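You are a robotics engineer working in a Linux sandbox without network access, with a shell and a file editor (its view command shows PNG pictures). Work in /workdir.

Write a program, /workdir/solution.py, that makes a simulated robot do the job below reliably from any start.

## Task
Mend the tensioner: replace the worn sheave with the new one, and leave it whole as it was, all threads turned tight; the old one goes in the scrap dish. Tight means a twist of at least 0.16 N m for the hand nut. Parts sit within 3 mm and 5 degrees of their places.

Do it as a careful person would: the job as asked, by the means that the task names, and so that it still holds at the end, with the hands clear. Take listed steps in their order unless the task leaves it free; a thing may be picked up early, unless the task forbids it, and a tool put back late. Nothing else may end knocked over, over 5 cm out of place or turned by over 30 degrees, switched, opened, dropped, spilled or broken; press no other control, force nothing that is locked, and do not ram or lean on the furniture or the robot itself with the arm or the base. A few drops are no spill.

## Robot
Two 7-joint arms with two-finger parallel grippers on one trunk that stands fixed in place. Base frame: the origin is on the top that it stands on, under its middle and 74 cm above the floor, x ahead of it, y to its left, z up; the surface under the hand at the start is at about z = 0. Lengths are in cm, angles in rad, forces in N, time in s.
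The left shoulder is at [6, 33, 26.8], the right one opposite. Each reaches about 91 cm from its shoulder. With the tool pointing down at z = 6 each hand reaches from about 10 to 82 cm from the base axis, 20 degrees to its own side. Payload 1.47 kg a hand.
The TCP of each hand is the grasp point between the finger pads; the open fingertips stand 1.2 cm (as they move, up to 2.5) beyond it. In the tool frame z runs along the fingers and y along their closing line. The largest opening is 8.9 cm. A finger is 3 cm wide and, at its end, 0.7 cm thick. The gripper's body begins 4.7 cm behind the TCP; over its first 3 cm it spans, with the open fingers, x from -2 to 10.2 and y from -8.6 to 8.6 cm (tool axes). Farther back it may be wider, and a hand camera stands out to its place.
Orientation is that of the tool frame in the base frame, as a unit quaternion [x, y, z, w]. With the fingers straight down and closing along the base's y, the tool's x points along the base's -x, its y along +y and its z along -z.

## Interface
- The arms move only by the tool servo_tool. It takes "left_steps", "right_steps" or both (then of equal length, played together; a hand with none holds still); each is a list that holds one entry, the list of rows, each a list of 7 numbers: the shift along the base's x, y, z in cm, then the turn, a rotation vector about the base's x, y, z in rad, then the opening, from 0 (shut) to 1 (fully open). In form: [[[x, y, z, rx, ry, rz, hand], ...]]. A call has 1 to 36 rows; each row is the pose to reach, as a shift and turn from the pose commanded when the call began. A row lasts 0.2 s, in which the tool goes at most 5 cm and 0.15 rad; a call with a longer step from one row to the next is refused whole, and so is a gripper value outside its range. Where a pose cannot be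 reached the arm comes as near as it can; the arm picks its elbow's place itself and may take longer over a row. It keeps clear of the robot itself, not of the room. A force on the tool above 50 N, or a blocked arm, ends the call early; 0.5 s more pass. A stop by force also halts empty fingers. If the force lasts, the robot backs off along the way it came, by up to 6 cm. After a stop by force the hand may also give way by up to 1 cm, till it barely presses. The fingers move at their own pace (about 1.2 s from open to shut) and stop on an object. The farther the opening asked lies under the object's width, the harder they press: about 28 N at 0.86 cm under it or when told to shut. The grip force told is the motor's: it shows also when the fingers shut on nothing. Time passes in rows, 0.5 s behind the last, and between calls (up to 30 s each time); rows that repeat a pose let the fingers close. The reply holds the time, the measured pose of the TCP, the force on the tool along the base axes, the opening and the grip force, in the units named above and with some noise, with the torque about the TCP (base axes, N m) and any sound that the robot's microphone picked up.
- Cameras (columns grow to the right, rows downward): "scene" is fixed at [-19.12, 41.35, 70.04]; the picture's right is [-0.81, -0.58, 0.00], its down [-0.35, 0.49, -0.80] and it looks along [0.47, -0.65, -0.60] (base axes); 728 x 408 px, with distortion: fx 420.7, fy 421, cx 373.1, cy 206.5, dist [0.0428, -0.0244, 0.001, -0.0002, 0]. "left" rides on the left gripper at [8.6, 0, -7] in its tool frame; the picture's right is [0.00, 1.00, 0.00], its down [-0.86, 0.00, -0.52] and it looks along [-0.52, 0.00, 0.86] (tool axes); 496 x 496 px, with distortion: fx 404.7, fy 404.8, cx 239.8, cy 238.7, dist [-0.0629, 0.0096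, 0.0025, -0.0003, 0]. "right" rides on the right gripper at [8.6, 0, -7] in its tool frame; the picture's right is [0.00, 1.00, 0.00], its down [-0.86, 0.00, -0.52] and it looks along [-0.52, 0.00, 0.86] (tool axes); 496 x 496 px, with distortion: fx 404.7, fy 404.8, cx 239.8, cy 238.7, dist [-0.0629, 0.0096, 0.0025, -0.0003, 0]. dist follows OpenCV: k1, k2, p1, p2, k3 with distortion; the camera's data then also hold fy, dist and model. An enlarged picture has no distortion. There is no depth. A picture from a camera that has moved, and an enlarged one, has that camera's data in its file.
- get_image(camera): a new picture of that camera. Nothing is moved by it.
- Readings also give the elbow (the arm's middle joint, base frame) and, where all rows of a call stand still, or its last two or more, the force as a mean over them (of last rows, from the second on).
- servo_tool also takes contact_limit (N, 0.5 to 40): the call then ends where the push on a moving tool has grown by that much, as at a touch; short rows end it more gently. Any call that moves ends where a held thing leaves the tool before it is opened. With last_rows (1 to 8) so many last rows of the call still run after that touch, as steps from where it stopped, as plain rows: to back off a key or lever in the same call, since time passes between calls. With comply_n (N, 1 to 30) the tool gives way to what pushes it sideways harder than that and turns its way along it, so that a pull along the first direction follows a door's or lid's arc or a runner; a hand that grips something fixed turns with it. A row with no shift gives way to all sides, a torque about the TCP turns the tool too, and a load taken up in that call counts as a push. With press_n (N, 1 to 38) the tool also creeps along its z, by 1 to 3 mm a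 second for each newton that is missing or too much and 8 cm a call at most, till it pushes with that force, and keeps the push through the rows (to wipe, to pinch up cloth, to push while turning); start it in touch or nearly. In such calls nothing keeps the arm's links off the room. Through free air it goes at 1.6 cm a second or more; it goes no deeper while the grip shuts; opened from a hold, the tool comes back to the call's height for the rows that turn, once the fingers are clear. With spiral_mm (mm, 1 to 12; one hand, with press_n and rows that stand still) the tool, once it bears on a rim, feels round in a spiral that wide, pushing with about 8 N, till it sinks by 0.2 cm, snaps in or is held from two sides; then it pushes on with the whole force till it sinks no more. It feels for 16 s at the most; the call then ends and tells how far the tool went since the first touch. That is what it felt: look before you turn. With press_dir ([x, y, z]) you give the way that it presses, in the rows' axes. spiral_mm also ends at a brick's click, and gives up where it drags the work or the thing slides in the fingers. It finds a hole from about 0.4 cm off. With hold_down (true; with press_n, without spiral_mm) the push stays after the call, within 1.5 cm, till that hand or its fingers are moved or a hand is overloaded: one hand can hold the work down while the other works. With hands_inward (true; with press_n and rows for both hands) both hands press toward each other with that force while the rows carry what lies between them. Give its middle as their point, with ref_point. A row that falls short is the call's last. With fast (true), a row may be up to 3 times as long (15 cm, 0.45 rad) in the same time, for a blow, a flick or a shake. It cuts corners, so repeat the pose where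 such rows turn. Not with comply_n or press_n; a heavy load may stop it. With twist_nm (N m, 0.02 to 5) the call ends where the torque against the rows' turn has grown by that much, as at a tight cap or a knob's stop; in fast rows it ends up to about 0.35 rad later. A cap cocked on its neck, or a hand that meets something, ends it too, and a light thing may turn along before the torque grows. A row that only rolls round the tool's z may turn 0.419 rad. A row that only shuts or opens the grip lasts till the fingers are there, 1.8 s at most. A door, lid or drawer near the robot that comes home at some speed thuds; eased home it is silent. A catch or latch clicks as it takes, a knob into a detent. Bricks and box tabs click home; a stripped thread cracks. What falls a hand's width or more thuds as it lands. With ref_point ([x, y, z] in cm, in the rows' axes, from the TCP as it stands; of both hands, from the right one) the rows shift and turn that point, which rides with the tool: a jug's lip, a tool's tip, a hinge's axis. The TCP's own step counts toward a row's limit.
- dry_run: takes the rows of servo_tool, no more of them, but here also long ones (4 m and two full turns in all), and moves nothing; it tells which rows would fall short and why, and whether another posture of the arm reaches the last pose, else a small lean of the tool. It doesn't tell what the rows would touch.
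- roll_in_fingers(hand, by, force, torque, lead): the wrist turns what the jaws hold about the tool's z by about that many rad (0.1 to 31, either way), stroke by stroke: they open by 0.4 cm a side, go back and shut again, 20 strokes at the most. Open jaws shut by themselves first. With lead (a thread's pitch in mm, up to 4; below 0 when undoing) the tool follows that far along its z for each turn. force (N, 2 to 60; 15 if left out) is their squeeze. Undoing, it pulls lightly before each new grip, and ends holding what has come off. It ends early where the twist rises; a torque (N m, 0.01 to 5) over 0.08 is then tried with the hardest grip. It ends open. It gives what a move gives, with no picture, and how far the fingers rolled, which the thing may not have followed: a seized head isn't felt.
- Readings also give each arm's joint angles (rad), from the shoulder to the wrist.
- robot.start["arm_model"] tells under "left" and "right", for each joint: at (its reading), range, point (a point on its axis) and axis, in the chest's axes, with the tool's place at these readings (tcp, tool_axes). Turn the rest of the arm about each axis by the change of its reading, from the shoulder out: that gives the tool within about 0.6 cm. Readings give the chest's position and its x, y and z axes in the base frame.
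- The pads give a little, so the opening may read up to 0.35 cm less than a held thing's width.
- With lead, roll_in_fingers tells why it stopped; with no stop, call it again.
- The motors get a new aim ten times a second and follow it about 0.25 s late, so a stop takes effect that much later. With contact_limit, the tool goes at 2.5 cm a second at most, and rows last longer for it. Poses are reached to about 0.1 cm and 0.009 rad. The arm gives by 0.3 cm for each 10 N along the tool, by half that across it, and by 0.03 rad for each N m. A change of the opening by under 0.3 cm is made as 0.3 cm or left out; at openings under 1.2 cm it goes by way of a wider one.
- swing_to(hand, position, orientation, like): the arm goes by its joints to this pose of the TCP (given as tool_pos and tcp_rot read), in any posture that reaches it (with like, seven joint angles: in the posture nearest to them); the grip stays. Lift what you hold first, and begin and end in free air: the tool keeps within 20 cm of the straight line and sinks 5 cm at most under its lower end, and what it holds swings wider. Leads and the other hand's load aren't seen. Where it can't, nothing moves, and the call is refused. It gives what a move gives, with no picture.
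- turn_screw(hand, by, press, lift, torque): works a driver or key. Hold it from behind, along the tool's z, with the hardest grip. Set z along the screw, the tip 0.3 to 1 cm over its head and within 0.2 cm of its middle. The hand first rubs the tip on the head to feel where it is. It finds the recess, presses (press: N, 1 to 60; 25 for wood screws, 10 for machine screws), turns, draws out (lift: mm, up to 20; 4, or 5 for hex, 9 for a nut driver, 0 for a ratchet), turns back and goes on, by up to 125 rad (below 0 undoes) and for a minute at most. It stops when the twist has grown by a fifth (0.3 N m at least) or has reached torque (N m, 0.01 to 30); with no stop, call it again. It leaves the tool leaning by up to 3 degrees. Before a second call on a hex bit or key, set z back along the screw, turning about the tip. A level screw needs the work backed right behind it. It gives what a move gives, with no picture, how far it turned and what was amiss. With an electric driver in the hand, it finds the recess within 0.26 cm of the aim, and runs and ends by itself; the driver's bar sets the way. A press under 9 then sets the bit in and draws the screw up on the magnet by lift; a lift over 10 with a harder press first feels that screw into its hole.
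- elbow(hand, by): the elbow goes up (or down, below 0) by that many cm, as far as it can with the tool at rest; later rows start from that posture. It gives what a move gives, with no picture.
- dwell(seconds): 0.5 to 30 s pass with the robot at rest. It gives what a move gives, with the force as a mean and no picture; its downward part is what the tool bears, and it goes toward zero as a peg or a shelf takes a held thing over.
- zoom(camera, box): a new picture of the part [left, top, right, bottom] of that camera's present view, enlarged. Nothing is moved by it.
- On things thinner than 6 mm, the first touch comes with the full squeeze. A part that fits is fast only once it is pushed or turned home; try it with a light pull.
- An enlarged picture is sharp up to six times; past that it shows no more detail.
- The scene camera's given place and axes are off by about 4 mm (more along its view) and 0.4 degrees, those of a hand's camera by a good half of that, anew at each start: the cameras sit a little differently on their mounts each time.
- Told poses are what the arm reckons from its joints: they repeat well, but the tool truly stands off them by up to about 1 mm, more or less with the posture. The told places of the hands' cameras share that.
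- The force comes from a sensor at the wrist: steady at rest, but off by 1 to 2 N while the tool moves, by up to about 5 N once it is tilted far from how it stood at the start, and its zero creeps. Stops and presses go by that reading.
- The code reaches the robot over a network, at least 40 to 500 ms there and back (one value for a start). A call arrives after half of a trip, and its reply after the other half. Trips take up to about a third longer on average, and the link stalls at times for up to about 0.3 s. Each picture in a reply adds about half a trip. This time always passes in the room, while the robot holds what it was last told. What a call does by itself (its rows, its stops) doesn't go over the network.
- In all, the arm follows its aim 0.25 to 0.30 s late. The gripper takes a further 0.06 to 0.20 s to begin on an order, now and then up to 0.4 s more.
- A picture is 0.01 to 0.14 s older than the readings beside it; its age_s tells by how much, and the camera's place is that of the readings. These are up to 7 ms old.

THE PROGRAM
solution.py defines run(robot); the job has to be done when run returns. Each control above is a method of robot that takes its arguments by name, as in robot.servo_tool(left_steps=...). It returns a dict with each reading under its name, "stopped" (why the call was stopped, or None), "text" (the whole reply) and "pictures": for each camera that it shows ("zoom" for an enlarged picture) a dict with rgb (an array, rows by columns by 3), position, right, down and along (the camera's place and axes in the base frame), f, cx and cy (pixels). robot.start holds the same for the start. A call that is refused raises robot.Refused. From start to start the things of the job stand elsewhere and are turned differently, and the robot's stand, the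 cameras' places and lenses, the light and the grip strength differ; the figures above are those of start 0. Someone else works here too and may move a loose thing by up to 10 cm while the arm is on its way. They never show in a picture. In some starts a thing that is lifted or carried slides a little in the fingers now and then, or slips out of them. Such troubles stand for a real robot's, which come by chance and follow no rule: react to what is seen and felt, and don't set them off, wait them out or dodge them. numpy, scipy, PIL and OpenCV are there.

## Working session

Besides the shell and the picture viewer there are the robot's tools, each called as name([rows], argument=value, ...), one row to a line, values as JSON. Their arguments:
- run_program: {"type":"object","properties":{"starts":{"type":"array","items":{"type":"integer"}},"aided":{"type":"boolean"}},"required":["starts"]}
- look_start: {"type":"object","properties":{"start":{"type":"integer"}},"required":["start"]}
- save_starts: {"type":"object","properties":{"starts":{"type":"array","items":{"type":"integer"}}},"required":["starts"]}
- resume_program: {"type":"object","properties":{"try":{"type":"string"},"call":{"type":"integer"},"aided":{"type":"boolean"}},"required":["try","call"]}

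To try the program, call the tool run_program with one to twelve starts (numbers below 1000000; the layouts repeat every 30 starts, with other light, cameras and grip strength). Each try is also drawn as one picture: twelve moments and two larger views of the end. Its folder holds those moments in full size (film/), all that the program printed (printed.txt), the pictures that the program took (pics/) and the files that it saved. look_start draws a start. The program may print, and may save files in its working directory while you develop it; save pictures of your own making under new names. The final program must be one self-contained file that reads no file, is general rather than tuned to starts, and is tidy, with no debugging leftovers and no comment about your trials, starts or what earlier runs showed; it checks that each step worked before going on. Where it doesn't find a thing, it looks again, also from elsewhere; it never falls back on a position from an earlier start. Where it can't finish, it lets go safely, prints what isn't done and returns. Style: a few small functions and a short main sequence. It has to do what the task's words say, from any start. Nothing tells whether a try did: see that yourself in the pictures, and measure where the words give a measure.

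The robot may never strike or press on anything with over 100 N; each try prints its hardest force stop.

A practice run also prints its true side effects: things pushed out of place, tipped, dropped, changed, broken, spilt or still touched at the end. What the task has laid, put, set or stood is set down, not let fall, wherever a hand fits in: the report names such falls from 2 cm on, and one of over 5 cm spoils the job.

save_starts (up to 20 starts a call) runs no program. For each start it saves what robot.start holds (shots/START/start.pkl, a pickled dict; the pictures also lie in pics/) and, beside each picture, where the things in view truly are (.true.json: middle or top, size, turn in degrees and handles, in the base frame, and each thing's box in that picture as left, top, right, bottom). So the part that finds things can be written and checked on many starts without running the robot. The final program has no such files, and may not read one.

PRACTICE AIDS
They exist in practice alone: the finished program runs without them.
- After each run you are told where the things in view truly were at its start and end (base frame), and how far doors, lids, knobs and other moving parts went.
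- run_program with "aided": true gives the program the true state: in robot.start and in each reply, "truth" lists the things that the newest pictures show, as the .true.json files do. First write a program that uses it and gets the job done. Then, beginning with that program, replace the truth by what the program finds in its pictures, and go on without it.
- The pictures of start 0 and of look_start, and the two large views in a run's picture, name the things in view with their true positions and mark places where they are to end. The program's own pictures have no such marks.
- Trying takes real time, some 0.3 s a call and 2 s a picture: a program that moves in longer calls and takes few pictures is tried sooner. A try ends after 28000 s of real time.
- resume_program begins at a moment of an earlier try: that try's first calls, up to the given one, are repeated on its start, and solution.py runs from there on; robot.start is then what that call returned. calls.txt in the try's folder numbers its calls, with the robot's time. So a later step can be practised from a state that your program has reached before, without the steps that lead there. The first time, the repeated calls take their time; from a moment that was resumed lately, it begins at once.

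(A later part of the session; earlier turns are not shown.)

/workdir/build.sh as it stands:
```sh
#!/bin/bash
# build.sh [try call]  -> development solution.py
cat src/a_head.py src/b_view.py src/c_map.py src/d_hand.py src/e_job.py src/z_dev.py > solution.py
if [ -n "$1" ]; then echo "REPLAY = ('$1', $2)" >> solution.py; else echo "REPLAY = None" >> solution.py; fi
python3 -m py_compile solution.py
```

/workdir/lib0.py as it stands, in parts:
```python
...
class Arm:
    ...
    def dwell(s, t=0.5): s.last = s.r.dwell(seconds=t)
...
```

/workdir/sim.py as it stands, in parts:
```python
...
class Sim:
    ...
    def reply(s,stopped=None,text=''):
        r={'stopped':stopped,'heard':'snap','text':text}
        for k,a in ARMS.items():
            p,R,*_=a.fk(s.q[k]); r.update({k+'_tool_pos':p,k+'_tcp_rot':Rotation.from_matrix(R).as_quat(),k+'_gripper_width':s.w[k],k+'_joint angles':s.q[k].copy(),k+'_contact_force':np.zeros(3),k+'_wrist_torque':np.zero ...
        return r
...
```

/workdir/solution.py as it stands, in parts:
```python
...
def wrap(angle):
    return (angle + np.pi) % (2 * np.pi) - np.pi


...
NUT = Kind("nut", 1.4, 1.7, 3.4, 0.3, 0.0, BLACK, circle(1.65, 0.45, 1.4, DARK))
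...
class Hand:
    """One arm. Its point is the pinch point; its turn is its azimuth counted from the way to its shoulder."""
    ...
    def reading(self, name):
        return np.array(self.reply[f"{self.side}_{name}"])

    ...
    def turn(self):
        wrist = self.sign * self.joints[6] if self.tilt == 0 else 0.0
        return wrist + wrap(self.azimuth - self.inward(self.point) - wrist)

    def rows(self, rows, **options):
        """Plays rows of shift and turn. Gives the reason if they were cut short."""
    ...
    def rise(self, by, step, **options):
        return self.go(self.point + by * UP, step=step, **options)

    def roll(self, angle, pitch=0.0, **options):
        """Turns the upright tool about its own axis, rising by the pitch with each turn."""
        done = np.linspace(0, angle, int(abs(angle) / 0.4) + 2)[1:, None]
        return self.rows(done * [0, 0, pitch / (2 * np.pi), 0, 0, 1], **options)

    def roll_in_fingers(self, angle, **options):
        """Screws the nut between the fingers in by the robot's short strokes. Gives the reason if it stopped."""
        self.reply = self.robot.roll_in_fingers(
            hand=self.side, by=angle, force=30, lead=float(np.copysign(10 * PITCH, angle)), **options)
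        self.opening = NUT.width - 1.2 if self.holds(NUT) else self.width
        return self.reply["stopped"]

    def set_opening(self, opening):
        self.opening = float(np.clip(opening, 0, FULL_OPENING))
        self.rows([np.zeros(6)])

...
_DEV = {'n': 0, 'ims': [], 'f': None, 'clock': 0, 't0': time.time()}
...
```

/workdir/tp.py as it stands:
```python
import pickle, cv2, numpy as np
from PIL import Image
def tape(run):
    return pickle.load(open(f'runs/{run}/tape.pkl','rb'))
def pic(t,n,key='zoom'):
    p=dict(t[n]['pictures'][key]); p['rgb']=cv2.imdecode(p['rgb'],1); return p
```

```bash
cd /workdir && cat > tt.py <<'EOF'
import sys
from tp import *
t=tape(sys.argv[1])
lo,hi=int(sys.argv[2]),int(sys.argv[3])
side='right' if len(sys.argv)<5 else sys.argv[4]
for i in range(lo,min(hi,len(t))):
    r=t[i]
    s=''
    for it in r.get('truth') or []:
        if any(w in it['name'] for w in ('nut','link')):
            s+=f" | {it['name'][-4:]} {it['yaw']:.0f} t{it['tilt']} {it['foot_top_z']}"
    print(i,r.get('_name'),r.get(side+'_wrist_torque'),r.get(side+'_contact_force'),r.get(side+'_gripper_width'),r.get(side+'_grip_force'),r.get('heard'),s[:600])
EOF
grep -h "worker\|fingers rolled" runs/040_start9/log.txt runs/040_start5/log.txt; python3 tt.py 040_start9 222 256 left;  python3 tt.py 040_start5 222 256 left; python3 - <<'EOF'
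from tp import *
t=tape('040_start9'); print(t[228]['text']); print(t[228].keys()); print(t[0]['truth'])
EOF
```

```text
[61 64s 200r] worker left -0.56 2.1 1.78 5.56 1.79 7.56
[61 64s 200r] worker right -1.34 2.07 1.46 5.56 1.32 6.78
[172]   >> fingers rolled: -3.316 | strokes: 2 | stopped: it has come off its thread and is still held
[228]   >> fingers rolled: 6.283 | strokes: 5 | stopped: the twist at the wrist rose to the torque asked for
[62 81s 245r] worker left -0.55 2.02 1.78 3.15 1.15 6.93
[62 81s 245r] worker right -1.33 2.07 1.47 3.14 0.35 5.82
[172]   >> fingers rolled: -3.84 | strokes: 2 | stopped: it has come off its thread and is still held
[228]   >> fingers rolled: 6.545 | strokes: 5 | stopped: the twist at the wrist rose to the torque asked for
222 servo_tool [-0.01, 0.02, 0.01] [0.1, 0.1, 0.3] 4.2 0.0 None  | link -179 t3 [11.8, 13.1] |  nut 150 t0 [13.2, 14.6]
223 servo_tool [0.02, -0.13, -0.02] [-0.8, 0.2, 1.0] 3.37 27.7 None  | link -179 t3 [11.8, 13.1] |  nut 150 t0 [13.2, 14.6]
224 servo_tool [-0.03, 0.11, 0.04] [3.5, -3.9, 0.1] 3.37 27.3 None  | link -179 t3 [11.8, 13.1] |  nut -41 t0 [13.1, 14.5]
225 servo_tool [-0.01, 0.03, 0.0] [0.3, 0.0, 0.1] 4.16 0.1 None  | link -179 t3 [11.8, 13.1] |  nut -41 t0 [13.1, 14.5]
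226 servo_tool [0.0, 0.01, 0.01] [0.1, -0.1, 0.1] 4.16 0.0 None  | link -179 t3 [11.8, 13.1] |  nut -41 t0 [13.1, 14.5]
227 servo_tool [0.02, 0.05, 0.01] [0.3, -0.2, 0.0] 4.16 0.2 None  | link -179 t3 [11.8, 13.1] |  nut -41 t0 [13.1, 14.5]
228 roll_in_fingers [0.0, 0.05, 0.01] [0.3, -0.1, 0.1] 5.08 0.0 None  | link -179 t2 [11.9, 13.0] |  nut -36 t0 [13.0, 14.4]
229 servo_tool [0.0, 0.03, 0.01] [0.2, -0.1, 0.2] 4.55 0.0 None  | link -179 t2 [11.9, 13.0] |  nut -36 t0 [13.0, 14.4]
230 servo_tool [0.01, 0.02, 0.0] [0.2, -0.1, 0.0] 4.55 0.0 None  | link -179 t2 [11.9, 13.0] |  nut -36 t0 [13.0, 14.4]
231 zoom None None None None None  | link -179 t2 [11.9, 13.0] |  nut -36 t0 [13.0, 14.4]
232 servo_tool [0.0, 0.03, 0.01] [0.2, -0.1, 0.2] 4.55 0.0 None  | link -179 t2 [11.9, 13.0] |  nut -36 t0 [13.0, 14.4]
233 servo_tool [0.01, 0.0, 0.0] [0.0, -0.1, 0.1] 4.55 0.1 None  | link -179 t2 [11.9, 13.0] |  nut -36 t0 [13.0, 14.4]
234 servo_tool [0.0, 0.06, 0.01] [0.5, -0.1, 0.2] 4.55 0.0 None  | link -179 t2 [11.9, 13.0] |  nut -36 t0 [13.0, 14.4]
235 servo_tool [0.02, 0.03, 0.01] [0.2, -0.2, 0.4] 4.55 0.1 None  | link -179 t2 [11.9, 13.0] |  nut -36 t0 [13.0, 14.4]
236 servo_tool [0.02, 0.07, 0.03] [-0.7, -0.2, 0.7] 3.37 28.3 None  | link -179 t2 [11.9, 13.0] |  nut -36 t0 [13.0, 14.4]
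237 dwell [-0.02, 0.05, 0.02] [-1.1, -0.3, 0.5] 3.37 28.4 None  | link -179 t2 [11.9, 13.0] |  nut -36 t0 [13.0, 14.4]
238 servo_tool [-0.12, 0.24, -0.01] [-3.8, 1.2, 1.6] 3.37 28.2 None  | link -179 t2 [11.9, 13.0] |  nut -35 t0 [13.0, 14.4]
239 servo_tool [0.01, 0.01, -0.03] [-4.3, 1.0, 1.5] 3.37 27.9 None  | link -179 t2 [11.9, 13.0] |  nut -34 t0 [13.0, 14.4]
240 servo_tool [-0.14, 0.21, -0.03] [-2.2, -1.0, 0.7] 3.37 27.3 None  | link -179 t2 [11.9, 13.0] |  nut -33 t0 [13.0, 14.4]
241 servo_tool [-0.14, 0.22, -0.02] [-4.4, 0.9, 1.6] 3.37 27.7 None  | link -179 t2 [11.9, 13.0] |  nut -32 t0 [13.0, 14.4]
242 servo_tool [-0.14, 0.18, -0.03] [-2.8, -0.9, 0.8] 3.37 27.6 None  | link -179 t2 [11.9, 13.0] |  nut -31 t0 [13.0, 14.4]
243 servo_tool [-0.07, 0.19, -0.17] [-4.3, 0.6, 1.7] 3.37 27.9 None  | link -179 t2 [11.9, 13.0] |  nut -30 t0 [13.0, 14.4]
244 servo_tool [-0.15, 0.21, -0.28] [-2.4, -0.9, 0.8] 3.37 27.7 None  | link -179 t2 [11.9, 13.0] |  nut -30 t0 [13.0, 14.4]
245 servo_tool [-0.14, 0.22, -0.27] [-2.2, -0.8, 0.8] 3.37 28.2 None  | link -179 t2 [11.9, 13.0] |  nut -29 t0 [13.0, 14.4]
246 servo_tool [-0.13, 0.21, -0.28] [-2.4, -0.9, 0.9] 3.37 27.9 None  | link -178 t2 [11.9, 13.0] |  nut -28 t0 [13.0, 14.4]
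247 servo_tool [0.02, 0.03, -0.29] [-4.6, 1.0, 1.7] 3.37 28.0 None  | link -178 t2 [11.9, 13.0] |  nut -27 t0 [13.0, 14.4]
248 servo_tool [0.05, 0.09, -0.03] [-5.2, 0.6, 1.8] 3.37 28.3 None  | link -178 t2 [11.9, 13.0] |  nut -21 t0 [13.0, 14.4]
249 servo_tool [-0.11, 0.21, -0.02] [-3.0, -1.1, 1.0] 3.37 28.0 None  | link -178 t2 [11.9, 13.0] |  nut -15 t0 [13.0, 14.4]
250 servo_tool [-0.14, 0.22, -0.02] [-2.6, -0.8, 0.9] 3.37 27.3 None  | link -178 t2 [11.9, 13.0] |  nut -10 t0 [13.0, 14.4]
251 servo_tool [-0.17, 0.2, -0.03] [-3.1, -1.0, 0.9] 3.37 28.6 None  | link -178 t2 [11.9, 13.0] |  nut -4 t0 [13.0, 14.4]
252 servo_tool [-0.01, 0.0, 0.01] [0.0, 0.0, 0.3] 4.55 0.1 None  | link -178 t2 [11.9, 13.0] |  nut -4 t0 [13.0, 14.4]
253 servo_tool [0.05, 0.01, 0.01] [0.1, -0.4, 0.2] 4.55 0.0 None  | link -178 t2 [11.9, 13.0] |  nut -4 t0 [13.0, 14.4]
254 servo_tool [0.0, 0.02, 0.0] [0.2, 0.0, -0.1] 4.95 0.0 None  | link -178 t2 [11.9, 13.0] |  nut -4 t0 [13.0, 14.4]
255 servo_tool [0.01, 0.06, -0.01] [0.3, -0.1, 0.7] 4.95 0.0 None  | link -178 t2 [11.9, 13.0] |  nut -4 t0 [13.0, 14.4]
222 servo_tool [0.04, -0.02, 0.0] [0.0, -0.2, 0.1] 4.2 0.0 None  | link -178 t3 [11.8, 13.1] |  nut 153 t0 [13.2, 14.6]
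223 servo_tool [0.0, 0.02, 0.0] [-0.3, -0.2, 0.5] 3.36 27.3 None  | link -178 t3 [11.8, 13.1] |  nut 154 t0 [13.2, 14.6]
224 servo_tool [0.04, 0.0, 0.03] [-0.6, -0.9, -0.1] 3.36 27.1 None  | link -178 t3 [11.8, 13.1] |  nut -36 t0 [13.1, 14.5]
225 servo_tool [0.02, -0.01, 0.0] [0.0, -0.1, 0.0] 4.24 0.1 None  | link -178 t3 [11.8, 13.1] |  nut -36 t0 [13.1, 14.5]
226 servo_tool [0.04, -0.03, 0.0] [-0.2, -0.2, 0.4] 4.24 0.0 None  | link -178 t3 [11.8, 13.1] |  nut -36 t0 [13.1, 14.5]
227 servo_tool [0.01, -0.03, 0.01] [-0.1, -0.1, 0.0] 4.24 0.1 None  | link -178 t3 [11.8, 13.1] |  nut -36 t0 [13.1, 14.5]
228 roll_in_fingers [0.02, -0.01, 0.0] [-0.1, -0.1, 0.0] 5.04 0.0 None  | link -179 t2 [11.9, 13.0] |  nut -24 t0 [13.0, 14.4]
229 servo_tool [0.0, -0.03, 0.0] [-0.2, 0.0, 0.0] 4.64 0.0 None  | link -179 t2 [11.9, 13.0] |  nut -24 t0 [13.0, 14.4]
230 servo_tool [0.0, -0.02, -0.01] [-0.1, 0.0, -0.1] 4.64 0.1 None  | link -179 t2 [11.9, 13.0] |  nut -24 t0 [13.0, 14.4]
231 zoom None None None None None  | link -179 t2 [11.9, 13.0] |  nut -24 t0 [13.0, 14.4]
232 servo_tool [0.0, -0.03, 0.0] [-0.1, 0.0, 0.2] 4.64 0.1 None  | link -179 t2 [11.9, 13.0] |  nut -24 t0 [13.0, 14.4]
233 servo_tool [-0.03, -0.02, 0.0] [-0.1, 0.2, 0.1] 4.64 0.1 None  | link -179 t2 [11.9, 13.0] |  nut -24 t0 [13.0, 14.4]
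234 servo_tool [-0.01, -0.05, 0.0] [-0.2, 0.1, 0.0] 4.64 0.0 None  | link -179 t2 [11.9, 13.0] |  nut -24 t0 [13.0, 14.4]
235 servo_tool [0.0, 0.01, -0.03] [-0.7, 0.0, 0.5] 3.36 27.6 None  | link -179 t2 [11.9, 13.0] |  nut -24 t0 [13.0, 14.4]
236 dwell [-0.05, -0.02, -0.03] [-0.3, 0.0, 0.3] 3.36 28.3 None  | link -179 t2 [11.9, 13.0] |  nut -23 t0 [13.0, 14.4]
237 servo_tool [-0.05, -0.02, -0.02] [-0.2, 0.1, 0.1] 3.36 27.9 None  | link -179 t2 [11.9, 13.0] |  nut -22 t0 [13.0, 14.4]
238 servo_tool [0.01, -0.02, -0.03] [0.0, -0.2, 0.0] 3.36 27.6 None  | link -179 t2 [11.9, 13.0] |  nut -22 t0 [13.0, 14.4]
239 servo_tool [0.0, -0.04, -0.02] [-0.2, 0.0, -0.1] 3.36 27.5 None  | link -179 t2 [11.9, 13.0] |  nut -21 t0 [13.0, 14.4]
240 servo_tool [0.02, -0.02, -0.03] [0.0, 0.0, 0.1] 3.36 28.3 None  | link -179 t2 [11.9, 13.0] |  nut -20 t0 [13.0, 14.4]
241 servo_tool [-0.01, 0.0, -0.04] [0.1, 0.2, 0.2] 3.36 27.8 None  | link -178 t2 [11.9, 13.0] |  nut -19 t0 [13.0, 14.4]
242 servo_tool [0.03, -0.03, -0.03] [0.0, 0.0, 0.3] 3.36 27.8 None  | link -178 t2 [11.9, 13.0] |  nut -18 t0 [13.0, 14.4]
243 servo_tool [0.0, 0.0, -0.03] [0.2, 0.2, 0.2] 3.36 28.3 None  | link -178 t2 [11.9, 13.0] |  nut -17 t0 [13.0, 14.4]
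244 servo_tool [0.01, -0.01, -0.01] [0.1, 0.1, 0.3] 3.36 27.8 None  | link -178 t2 [11.9, 13.0] |  nut -16 t0 [13.0, 14.4]
245 servo_tool [0.02, 0.02, -0.03] [0.4, 0.2, 0.0] 3.36 28.2 None  | link -178 t2 [11.9, 13.0] |  nut -16 t0 [13.0, 14.4]
246 servo_tool [0.0, -0.01, -0.03] [0.1, 0.3, 0.1] 3.36 27.8 None  | link -178 t2 [11.9, 13.0] |  nut -15 t0 [13.0, 14.4]
247 servo_tool [-0.02, -0.03, -0.03] [-0.4, -0.2, 0.2] 3.36 27.7 None  | link -178 t2 [11.9, 13.0] |  nut -9 t0 [13.0, 14.4]
248 servo_tool [0.01, -0.05, -0.01] [0.0, 0.2, 0.0] 3.36 27.5 None  | link -178 t2 [11.9, 13.0] |  nut -3 t0 [13.0, 14.4]
249 servo_tool [-0.01, -0.09, -0.28] [0.6, -0.4, 0.1] 3.33 28.0 None  | link -178 t2 [11.9, 13.0] |  nut -3 t0 [13.0, 14.4]
250 servo_tool [-0.04, -0.04, 0.03] [0.2, 0.2, 0.0] 3.33 27.3 None  | link -178 t2 [11.9, 13.0] |  nut 3 t0 [13.0, 14.4]
251 servo_tool [0.02, -0.01, -0.01] [0.0, -0.1, 0.2] 4.64 0.1 None  | link -178 t2 [11.9, 13.0] |  nut 3 t0 [13.0, 14.4]
252 servo_tool [-0.02, -0.06, -0.01] [-0.3, 0.2, -0.1] 4.64 0.1 None  | link -178 t2 [11.9, 13.0] |  nut 3 t0 [13.0, 14.4]
253 servo_tool [-0.05, 0.0, -0.02] [0.1, 0.4, 0.0] 5.04 0.1 None  | link -178 t2 [11.9, 13.0] |  nut 3 t0 [13.0, 14.4]
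254 servo_tool [0.0, -0.02, 0.01] [-0.1, -0.1, -0.1] 5.04 0.0 None  | link -178 t2 [11.9, 13.0] |  nut 3 t0 [13.0, 14.4]
255 servo_tool [-0.04, -0.04, 0.01] [-0.2, 0.3, -0.2] 5.04 0.0 None  | link -178 t2 [11.9, 13.0] |  nut 3 t0 [13.0, 14.4]
clock: 408.0
left_tool_pos: [54.98, 2.07, 16.01]
left_tcp_rot: [0.719, -0.695, 0.002, 0.003]
left_contact_force: [0.3, -0.1, 0.1]
left_mean force: [0.22, -0.02, 0.26]
left_wrist_torque: [0.0, 0.05, 0.01]
left_gripper_width: 5.08
left_grip_force: 0.0
left_joint angles: [0.248, 0.449, 0.372, 1.677, -0.175, 1.045, -0.864]
left_elbow: [22.1, 26.9, 51.1]
right_tool_pos: [35.02, -33.01, 45.03]
right_tcp_rot: [1.0, 0.0, 0.002, 0.002]
right_contact_force: [0.2, 0.8, 0.1]
right_mean force: [0.03, 0.56, 0.06]
right_wrist_torque: [-0.11, 0.02, 0.01]
right_gripper_width: 8.89
right_grip_force: 0.1
right_joint angles: [-0.255, -0.545, 0.155, 1.885, 0.08, 1.792, -0.105]
right_elbow: [-4.2, -29.49, 54.61]
chest position: [0.0, -0.01, 26.8]
chest axes: [[1.0, 0.0, 0.0], [0.0, 1.0, 0.0], [0.0, 0.0, 1.0]]
fingers rolled: 6.283
strokes: 5
stopped: the twist at the wrist rose to the torque asked for
dict_keys(['stopped', 'text', 'clock', 'left_tool_pos', 'left_tcp_rot', 'left_contact_force', 'left_mean force', 'left_wrist_torque', 'left_gripper_width', 'left_grip_force', 'left_joint angles', 'left_elbow', 'right_tool_pos', 'right_tcp_rot', 'right_contact_force', 'right_mean force', 'right_wrist_torque', 'right_gripper_width', 'right_grip_force', 'right_joint angles', 'right_elbow', 'chest position', 'chest axes', 'fingers rolled', 'strokes', 'truth', 'pictures', '_name', '_args'])
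[{'name': 'line sheave', 'centre': [55.0, 2.0, 3.1], 'size': [9.0, 9.0, 1.8], 'yaw': -180.0, 'tilt': 0, 'foot_top_z': [2.2, 4.0]}, {'name': 'new sheave', 'centre': [76.8, -6.9, 0.9], 'size': [9.0, 9.0, 1.8], 'yaw': 23.0, 'tilt': 0, 'foot_top_z': [0.0, 1.8]}, {'name': 'line sheave', 'centre': [55.0, 2.0, 8.5], 'size': [9.0, 9.0, 1.8], 'yaw': -180.0, 'tilt': 0, 'foot_top_z': [7.6, 9.4]}, {'name': 'line sheave', 'centre': [55.0, 2.0, 11.2], 'size': [9.0, 9.0, 1.8], 'yaw': -180.0, 'tilt': 1, 'foot_top_z': [10.3, 12.1]}, {'name': 'guard link', 'centre': [55.0, -0.8, 12.4], 'size': [2.8, 8.8, 0.8], 'yaw': -180.0, 'tilt': 3, 'foot_top_z': [11.8, 13.0]}, {'name': 'hand nut', 'centre': [55.0, 2.0, 13.7], 'size': [3.4, 3.4, 1.4], 'yaw': -180.0, 'tilt': 0, 'foot_top_z': [13.0, 14.4]}, {'name': 'thread cap', 'centre': [55.0, 2.0, 15.3], 'size': [1.6, 1.6, 1.6], 'yaw': -180.0, 'tilt': 0, 'foot_top_z': [14.5, 16.1]}, {'name': 'worn sheave', 'centre': [55.0, 2.0, 5.8], 'size': [9.0, 9.0, 1.8], 'yaw': -180.0, 'tilt': 0, 'foot_top_z': [4.9, 6.7]}, {'name': 'scrap dish inside', 'top': [20.0, 1.0, 0.4], 'size': [13.4, 13.4], 'yaw': -180.0}, {'name': 'scrap dish', 'centre': [20.0, 1.0, 1.5], 'size': [14.0, 14.0, 3.0], 'yaw': -180.0, 'tilt': 0, 'foot_top_z': [0.0, 3.0]}]
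```

```bash
cd /workdir && cat > x13.py <<'EOF'

# ---- torque profiles
def tr(hand):
    out = ''
    for it in hand.reply.get('truth') or []:
        if 'nut' in it['name'] or 'link' in it['name']:
            out += f" | {it['name'][-4:]} {it['yaw']:.0f} t{it['tilt']} {it['foot_top_z']}"
    return out
def say(*a): print(*a, file=_DEV['f'], flush=True)
def steps(hand, step, n, t0, until=9):
    a = hand.azimuth
    for i in range(n):
        hand.roll(step)
        tq = hand.reading("wrist_torque") - [0, 0, t0]
        say(f"{wrap(hand.azimuth - a):6.3f} {tq[2]:6.2f}", hand.force, hand.width, hand.sounds, tr(hand))
        if tq[2] > until: break
    say()
def _run(robot):
    hands = [Hand(robot, "left"), Hand(robot, "right")]
    hand = min(hands, key=lambda h: h.point[2])
    hand.opening = 4.3
    hand.set_opening(4.3)
    t0 = hand.reading("wrist_torque")[2]
    hand.set_opening(NUT.width - 1.2)
    say('gripped', tr(hand))
    steps(hand, -0.015, 14, t0, 0.28)
    hand.reply = hand.robot.dwell(seconds=3)
    say('dwelt', hand.reading("wrist_torque"), tr(hand))
    steps(hand, 0.005, 14, t0)
    for torque in (0.5, 1.0):
        hand.reply = robot.roll_in_fingers(hand=hand.side, by=1.0, force=60, lead=1.25, torque=torque)
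        say('rolled', torque, tr(hand))
        hand.opening = hand.width
        hand.set_opening(NUT.width - 1.2)
        say('gripped', hand.reading("wrist_torque"), tr(hand))
        steps(hand, 0.008, 10, t0)
    hand.set_opening(4.6)
    hand.rise(4, 1)
EOF
./build.sh && cat x13.py >> solution.py
```

```text
(no output)
```

resume_program(try="runs/040_start22", call=226, aided=true)

```text
start 22: the program ran to its end; ended at 489 s after 53 calls; force stops 0; side effects: none; picture: runs/044_start22/film.png
truly, at the start (base frame, cm): line sheave middle [55.0, 2.0, 3.1], turned 180.0 degrees; new sheave middle [72.0, 16.0, 0.9], turned 0.0 degrees; line sheave middle [55.0, 2.0, 8.5], turned -180.0 degrees; line sheave middle [55.0, 2.0, 11.2], turned -180.0 degrees; guard link middle [55.0, -0.8, 12.4], turned -180.0 degrees; hand nut middle [55.0, 2.0, 13.7], turned -180.0 degrees; thread cap middle [55.0, 2.0, 15.3], turned -180.0 degrees; worn sheave middle [55.0, 2.0, 5.8], turned -180.0 degrees; scrap dish inside top [20.0, 1.0, 0.4], turned -180.0 degrees; leaflet middle [59.6, -23.2, 13.3], turned 164.0 degrees; scrap dish middle [20.0, 1.0, 1.5], turned -180.0 degrees
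truly, at the end (base frame, cm): line sheave middle [55.0, 2.0, 3.1], turned -180.0 degrees; new sheave middle [72.0, 16.0, 0.9], turned 0.0 degrees; line sheave middle [55.0, 2.0, 8.5], turned 180.0 degrees; line sheave middle [55.0, 2.0, 11.2], turned -180.0 degrees; guard link middle [55.0, -0.9, 12.4], turned -179.0 degrees; hand nut middle [55.0, 2.0, 13.7], turned -41.0 degrees; thread cap middle [60.0, 16.4, 0.8], turned -165.0 degrees; worn sheave middle [55.0, 2.0, 5.8], turned -180.0 degrees; scrap dish inside top [20.0, 1.0, 0.4], turned -180.0 degrees; leaflet middle [59.6, -23.2, 13.3], turned 164.0 degrees; scrap dish middle [20.0, 1.0, 1.5], turned -180.0 degrees
```

```bash
cd /workdir; cut -c1-200 runs/044_start22/log.txt
```

```text
gripped  | link -179 t2 [11.9, 13.0] |  nut -36 t0 [13.0, 14.4]
-0.018   0.04 [-0.6  0.9  0.2] 3.4   | link -179 t2 [11.9, 13.0] |  nut -37 t0 [13.0, 14.4]
-0.028   0.04 [-0.6  0.7 -0.1] 3.4   | link -179 t2 [11.9, 13.0] |  nut -38 t0 [13.0, 14.4]
-0.044   0.03 [-0.5  0.7  0.3] 3.4   | link -179 t2 [11.9, 13.0] |  nut -39 t0 [13.0, 14.4]
-0.061   0.03 [-0.5  0.7  0.1] 3.4   | link -179 t2 [11.9, 13.0] |  nut -40 t0 [13.0, 14.4]
-0.073   0.03 [-0.3  0.7 -0.1] 3.4   | link -179 t2 [11.9, 13.0] |  nut -41 t0 [13.0, 14.4]
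-0.093   0.04 [-0.5  1.1 -0.1] 3.4   | link -179 t2 [11.9, 13.0] |  nut -42 t0 [13.0, 14.4]
-0.106   0.04 [-0.8  0.8 -0.1] 3.4   | link -179 t2 [11.9, 13.0] |  nut -42 t0 [13.0, 14.4]
-0.124   0.04 [-0.6  0.5  0. ] 3.4   | link -180 t2 [11.9, 13.0] |  nut -43 t0 [13.0, 14.4]
-0.130   0.21 [-0.8  0.5  0.1] 3.4   | link -180 t2 [11.9, 13.0] |  nut -44 t0 [13.0, 14.4]
-0.138   0.36 [-0.5  0.  -0.2] 3.4   | link -180 t2 [11.9, 13.0] |  nut -44 t0 [13.0, 14.4]

dwelt [-0.08 -0.1   0.29]  | link -180 t2 [11.9, 13.0] |  nut -44 t0 [13.0, 14.4]
 0.000   0.34 [-0.2  0.  -0.1] 3.4   | link -180 t2 [11.9, 13.0] |  nut -44 t0 [13.0, 14.4]
 0.002   0.04 [-0.5  0.5  0. ] 3.4   | link -180 t2 [11.9, 13.0] |  nut -44 t0 [13.0, 14.4]
 0.002   0.04 [-0.5  0.4 -0.1] 3.4   | link -180 t2 [11.9, 13.0] |  nut -44 t0 [13.0, 14.4]
 0.004  -0.19 [-0.6  0.9  0. ] 3.4   | link -180 t2 [11.9, 13.0] |  nut -44 t0 [13.0, 14.4]
 0.004  -0.21 [-0.6  0.6  0. ] 3.4   | link -180 t2 [11.9, 13.0] |  nut -44 t0 [13.0, 14.4]
 0.020  -0.03 [-0.8  1.1 -0.2] 3.4   | link -180 t2 [11.9, 13.0] |  nut -43 t0 [13.0, 14.4]
 0.020   0.00 [-0.7  0.9 -0.5] 3.4   | link -180 t2 [11.9, 13.0] |  nut -43 t0 [13.0, 14.4]
 0.029  -0.03 [-0.6  0.9 -0.3] 3.4   | link -180 t2 [11.9, 13.0] |  nut -42 t0 [13.0, 14.4]
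 0.029  -0.03 [-0.7  0.7 -0.1] 3.4   | link -180 t2 [11.9, 13.0] |  nut -42 t0 [13.0, 14.4]
 0.037  -0.03 [-0.8  0.9  0. ] 3.4   | link -180 t2 [11.9, 13.0] |  nut -42 t0 [13.0, 14.4]
 0.045  -0.02 [-0.6  1.   0. ] 3.4   | link -180 t2 [11.9, 13.0] |  nut -41 t0 [13.0, 14.4]
 0.045  -0.01 [-0.5  0.8  0. ] 3.4   | link -180 t2 [11.9, 13.0] |  nut -41 t0 [13.0, 14.4]
 0.053  -0.02 [-0.5  0.9  0.1] 3.4   | link -180 t2 [11.9, 13.0] |  nut -41 t0 [13.0, 14.4]
 0.053  -0.02 [-0.6  1.  -0.1] 3.4   | link -180 t2 [11.9, 13.0] |  nut -41 t0 [13.0, 14.4]

[28]   >> fingers rolled: 0.506 | strokes: 2 | stopped: the twist at the wrist rose to the torque asked for
rolled 0.5  | link -180 t2 [11.9, 13.0] |  nut -42 t0 [13.0, 14.4]
gripped [-0.09 -0.1   0.03]  | link -180 t2 [11.9, 13.0] |  nut -42 t0 [13.0, 14.4]
 0.007   0.00 [-0.7  0.5  0.5] 3.37   | link -180 t2 [11.9, 13.0] |  nut -42 t0 [13.0, 14.4]
 0.014  -0.01 [-0.5  0.5  0.1] 3.37   | link -180 t2 [11.9, 13.0] |  nut -41 t0 [13.0, 14.4]
 0.023   0.00 [-0.4  0.9  0. ] 3.37   | link -179 t2 [11.9, 13.0] |  nut -41 t0 [13.0, 14.4]
 0.032  -0.01 [-0.8  0.8  0. ] 3.37   | link -179 t2 [11.9, 13.0] |  nut -40 t0 [13.0, 14.4]
 0.041  -0.02 [-0.5  0.7 -0.3] 3.37   | link -179 t2 [11.9, 13.0] |  nut -40 t0 [13.0, 14.4]
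 0.048  -0.02 [-0.6  0.6 -0.1] 3.37   | link -179 t2 [11.9, 13.0] |  nut -39 t0 [13.0, 14.4]
 0.057  -0.01 [-0.5  0.6 -0.2] 3.37   | link -179 t2 [11.9, 13.0] |  nut -39 t0 [13.0, 14.4]
 0.066  -0.01 [-0.8  0.5 -0.2] 3.37   | link -179 t2 [11.9, 13.0] |  nut -39 t0 [13.0, 14.4]
 0.073  -0.02 [-0.7  0.6 -0.1] 3.37   | link -179 t2 [11.9, 13.0] |  nut -38 t0 [13.0, 14.4]
 0.082  -0.02 [-0.7  0.5  0.1] 3.37   | link -179 t2 [11.9, 13.0] |  nut -38 t0 [13.0, 14.4]

[40]   >> fingers rolled: 0.995 | strokes: 1
rolled 1.0  | link -179 t2 [11.9, 13.0] |  nut -45 t0 [13.0, 14.4]
gripped [-0.07 -0.11  0.  ]  | link -179 t2 [11.9, 13.0] |  nut -45 t0 [13.0, 14.4]
 0.000   0.01 [-0.6  0.7  0.1] 3.4   | link -179 t2 [11.9, 13.0] |  nut -45 t0 [13.0, 14.4]
 0.000  -0.23 [-0.7  1.  -0.2] 3.4   | link -179 t2 [11.9, 13.0] |  nut -45 t0 [13.0, 14.4]
 0.017  -0.01 [-0.7  0.3  0. ] 3.4   | link -179 t2 [11.9, 13.0] |  nut -44 t0 [13.0, 14.4]
 0.024  -0.01 [-0.9  0.5  0.2] 3.4   | link -179 t2 [11.9, 13.0] |  nut -44 t0 [13.0, 14.4]
 0.034  -0.02 [-0.9  0.6  0.2] 3.4   | link -179 t2 [11.9, 13.0] |  nut -43 t0 [13.0, 14.4]
 0.042  -0.03 [-0.9  0.8  0.3] 3.4   | link -179 t2 [11.9, 13.0] |  nut -43 t0 [13.0, 14.4]
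 0.049  -0.01 [-0.8  0.5  0. ] 3.4   | link -179 t2 [11.9, 13.0] |  nut -42 t0 [13.0, 14.4]
 0.059  -0.01 [-0.8  0.6  0. ] 3.4   | link -179 t2 [11.9, 13.0] |  nut -42 t0 [13.0, 14.4]
 0.064  -0.02 [-0.9  0.6  0.2] 3.4   | link -179 t2 [11.9, 13.0] |  nut -42 t0 [13.0, 14.4]
 0.074  -0.02 [-0.7  0.7  0.1] 3.4   | link -179 t2 [11.9, 13.0] |  nut -41 t0 [13.0, 14.4]
```

```bash
cd /workdir && cat > x13.py <<'EOF'

# ---- final twist and what is left of it after letting go
def tr(hand):
    out = ''
    for it in hand.reply.get('truth') or []:
        if 'nut' in it['name'] or 'link' in it['name']:
            out += f" | {it['name'][-4:]} {it['yaw']:.0f} t{it['tilt']}"
    return out
def say(*a): print(*a, file=_DEV['f'], flush=True)
def tz(hand): return round(float(hand.reading("wrist_torque")[2]), 2)
def undo_test(hand):
    hand.set_opening(NUT.width - 1.2)
    say('  regripped', tz(hand), tr(hand))
    out = []
    for i in range(12):
        hand.roll(0.004)
        out.append(tz(hand))
        if min(out) < -0.12 and out[-1] > min(out) + 0.1: break
    say('  UNDO', out, tr(hand))
def _run(robot):
    hands = [Hand(robot, "left"), Hand(robot, "right")]
    hand = min(hands, key=lambda h: h.point[2])
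    hand.opening = 4.3
    for k, (rate, unwind) in enumerate([(0.4, 0), (0.1, 0), (0.1, 1), (0.05, 0)]):
        hand.set_opening(4.3)
        hand.roll(0.6 + 0.1 * k - hand.turn())
        t0 = tz(hand)
        hand.set_opening(NUT.width - 0.9)
        hand.roll(0.5)
        a = hand.azimuth
        n = int(1.6 / rate)
        stopped = hand.rows(np.arange(1, n + 1)[:, None] * [0, 0, 0, 0, 0, -rate], twist_nm=0.12)
        say('approach', rate, 'zero', t0, 'turned', round(wrap(hand.azimuth - a), 2), tz(hand), tr(hand))
        out = []
        for i in range(12):
            if tz(hand) - t0 > 0.28: break
            hand.roll(-0.012)
            out.append(tz(hand))
        hand.reply = robot.dwell(seconds=1)
        say('  twist', out, 'held', tz(hand), tr(hand))
        if unwind:
            hand.roll(0.015); say('  unwound', tz(hand))
        hand.set_opening(4.3)
        say('  opened', tz(hand), tr(hand))
        undo_test(hand)
    hand.set_opening(4.6)
    hand.rise(4, 1)
EOF
./build.sh && cat x13.py >> solution.py
```

```text
(no output)
```

resume_program(try="runs/040_start22", call=226, aided=true)

```text
start 22: the program ran to its end; ended at 518 s after 95 calls; force stops 0; side effects: none; picture: runs/045_start22/film.png
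truly, at the start (base frame, cm): line sheave middle [55.0, 2.0, 3.1], turned 180.0 degrees; new sheave middle [72.0, 16.0, 0.9], turned 0.0 degrees; line sheave middle [55.0, 2.0, 8.5], turned -180.0 degrees; line sheave middle [55.0, 2.0, 11.2], turned -180.0 degrees; guard link middle [55.0, -0.8, 12.4], turned -180.0 degrees; hand nut middle [55.0, 2.0, 13.7], turned -180.0 degrees; thread cap middle [55.0, 2.0, 15.3], turned -180.0 degrees; worn sheave middle [55.0, 2.0, 5.8], turned -180.0 degrees; scrap dish inside top [20.0, 1.0, 0.4], turned -180.0 degrees; leaflet middle [59.6, -23.2, 13.3], turned 164.0 degrees; scrap dish middle [20.0, 1.0, 1.5], turned -180.0 degrees
truly, at the end (base frame, cm): line sheave middle [55.0, 2.0, 3.1], turned 180.0 degrees; new sheave middle [72.0, 16.0, 0.9], turned 0.0 degrees; line sheave middle [55.0, 2.0, 8.5], turned 180.0 degrees; line sheave middle [55.0, 2.0, 11.2], turned 180.0 degrees; guard link middle [55.0, -0.9, 12.4], turned 180.0 degrees; hand nut middle [55.0, 2.0, 13.7], turned -42.0 degrees; thread cap middle [60.0, 16.4, 0.8], turned -165.0 degrees; worn sheave middle [55.0, 2.0, 5.8], turned -180.0 degrees; scrap dish inside top [20.0, 1.0, 0.4], turned -180.0 degrees; leaflet middle [59.6, -23.2, 13.3], turned 164.0 degrees; scrap dish middle [20.0, 1.0, 1.5], turned -180.0 degrees
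```

```bash
cd /workdir; cut -c1-260 runs/045_start22/log.txt
```

```text
[5]   >> stopped in row 4 (left hand): the torque grew by the amount asked; the commanded pose is now the measured one
approach 0.4 zero -0.01 turned -0.7 0.03  | link -179 t2 |  nut -26 t0
  twist [0.02, 0.03, 0.03, 0.03, 0.03, 0.01, 0.02, 0.03, 0.02, 0.02, 0.03, 0.01] held -0.02  | link -180 t2 |  nut -34 t0
  opened -0.01  | link -180 t2 |  nut -34 t0
  regripped 0.03  | link -180 t2 |  nut -35 t0
  UNDO [-0.03, -0.02, -0.03, -0.03, -0.04, -0.04, -0.03, -0.03, -0.03, -0.03, -0.03, -0.02]  | link -179 t2 |  nut -32 t0
[37]   >> stopped in row 9 (left hand): the torque grew by the amount asked; the commanded pose is now the measured one
approach 0.1 zero -0.01 turned -0.73 -0.04  | link -179 t2 |  nut -38 t0
  twist [0.04, 0.03, 0.03, 0.03, 0.02, 0.03, 0.04, 0.02, 0.03, 0.21, 0.32] held 0.29  | link 180 t2 |  nut -44 t0
  opened 0.0  | link 180 t2 |  nut -44 t0
  regripped -0.02  | link 180 t2 |  nut -44 t0
  UNDO [-0.02, -0.25, -0.22, -0.22, -0.02]  | link 180 t2 |  nut -43 t0
[61]   >> stopped in row 7 (left hand): the torque grew by the amount asked; the commanded pose is now the measured one
approach 0.1 zero 0.0 turned -0.55 -0.21  | link 180 t2 |  nut -44 t0
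  twist [-0.03, 0.2, 0.42] held 0.36  | link 180 t2 |  nut -44 t0
  unwound 0.04
  opened 0.0  | link 180 t2 |  nut -44 t0
  regripped -0.01  | link 180 t2 |  nut -44 t0
  UNDO [-0.22, -0.21, -0.28, -0.28, -0.28, -0.23, -0.29, -0.24, -0.01]  | link 180 t2 |  nut -43 t0
[82]   >> stopped in row 13 (left hand): the torque grew by the amount asked; the commanded pose is now the measured one
approach 0.05 zero 0.0 turned -0.53 -0.03  | link 180 t2 |  nut -41 t0
  twist [0.04, 0.03, 0.01, 0.36] held 0.35  | link 180 t2 |  nut -43 t0
  opened 0.0  | link 180 t2 |  nut -43 t0
  regripped 0.02  | link 180 t2 |  nut -43 t0
  UNDO [-0.2, -0.21, -0.29, -0.04]  | link 180 t2 |  nut -42 t0
```

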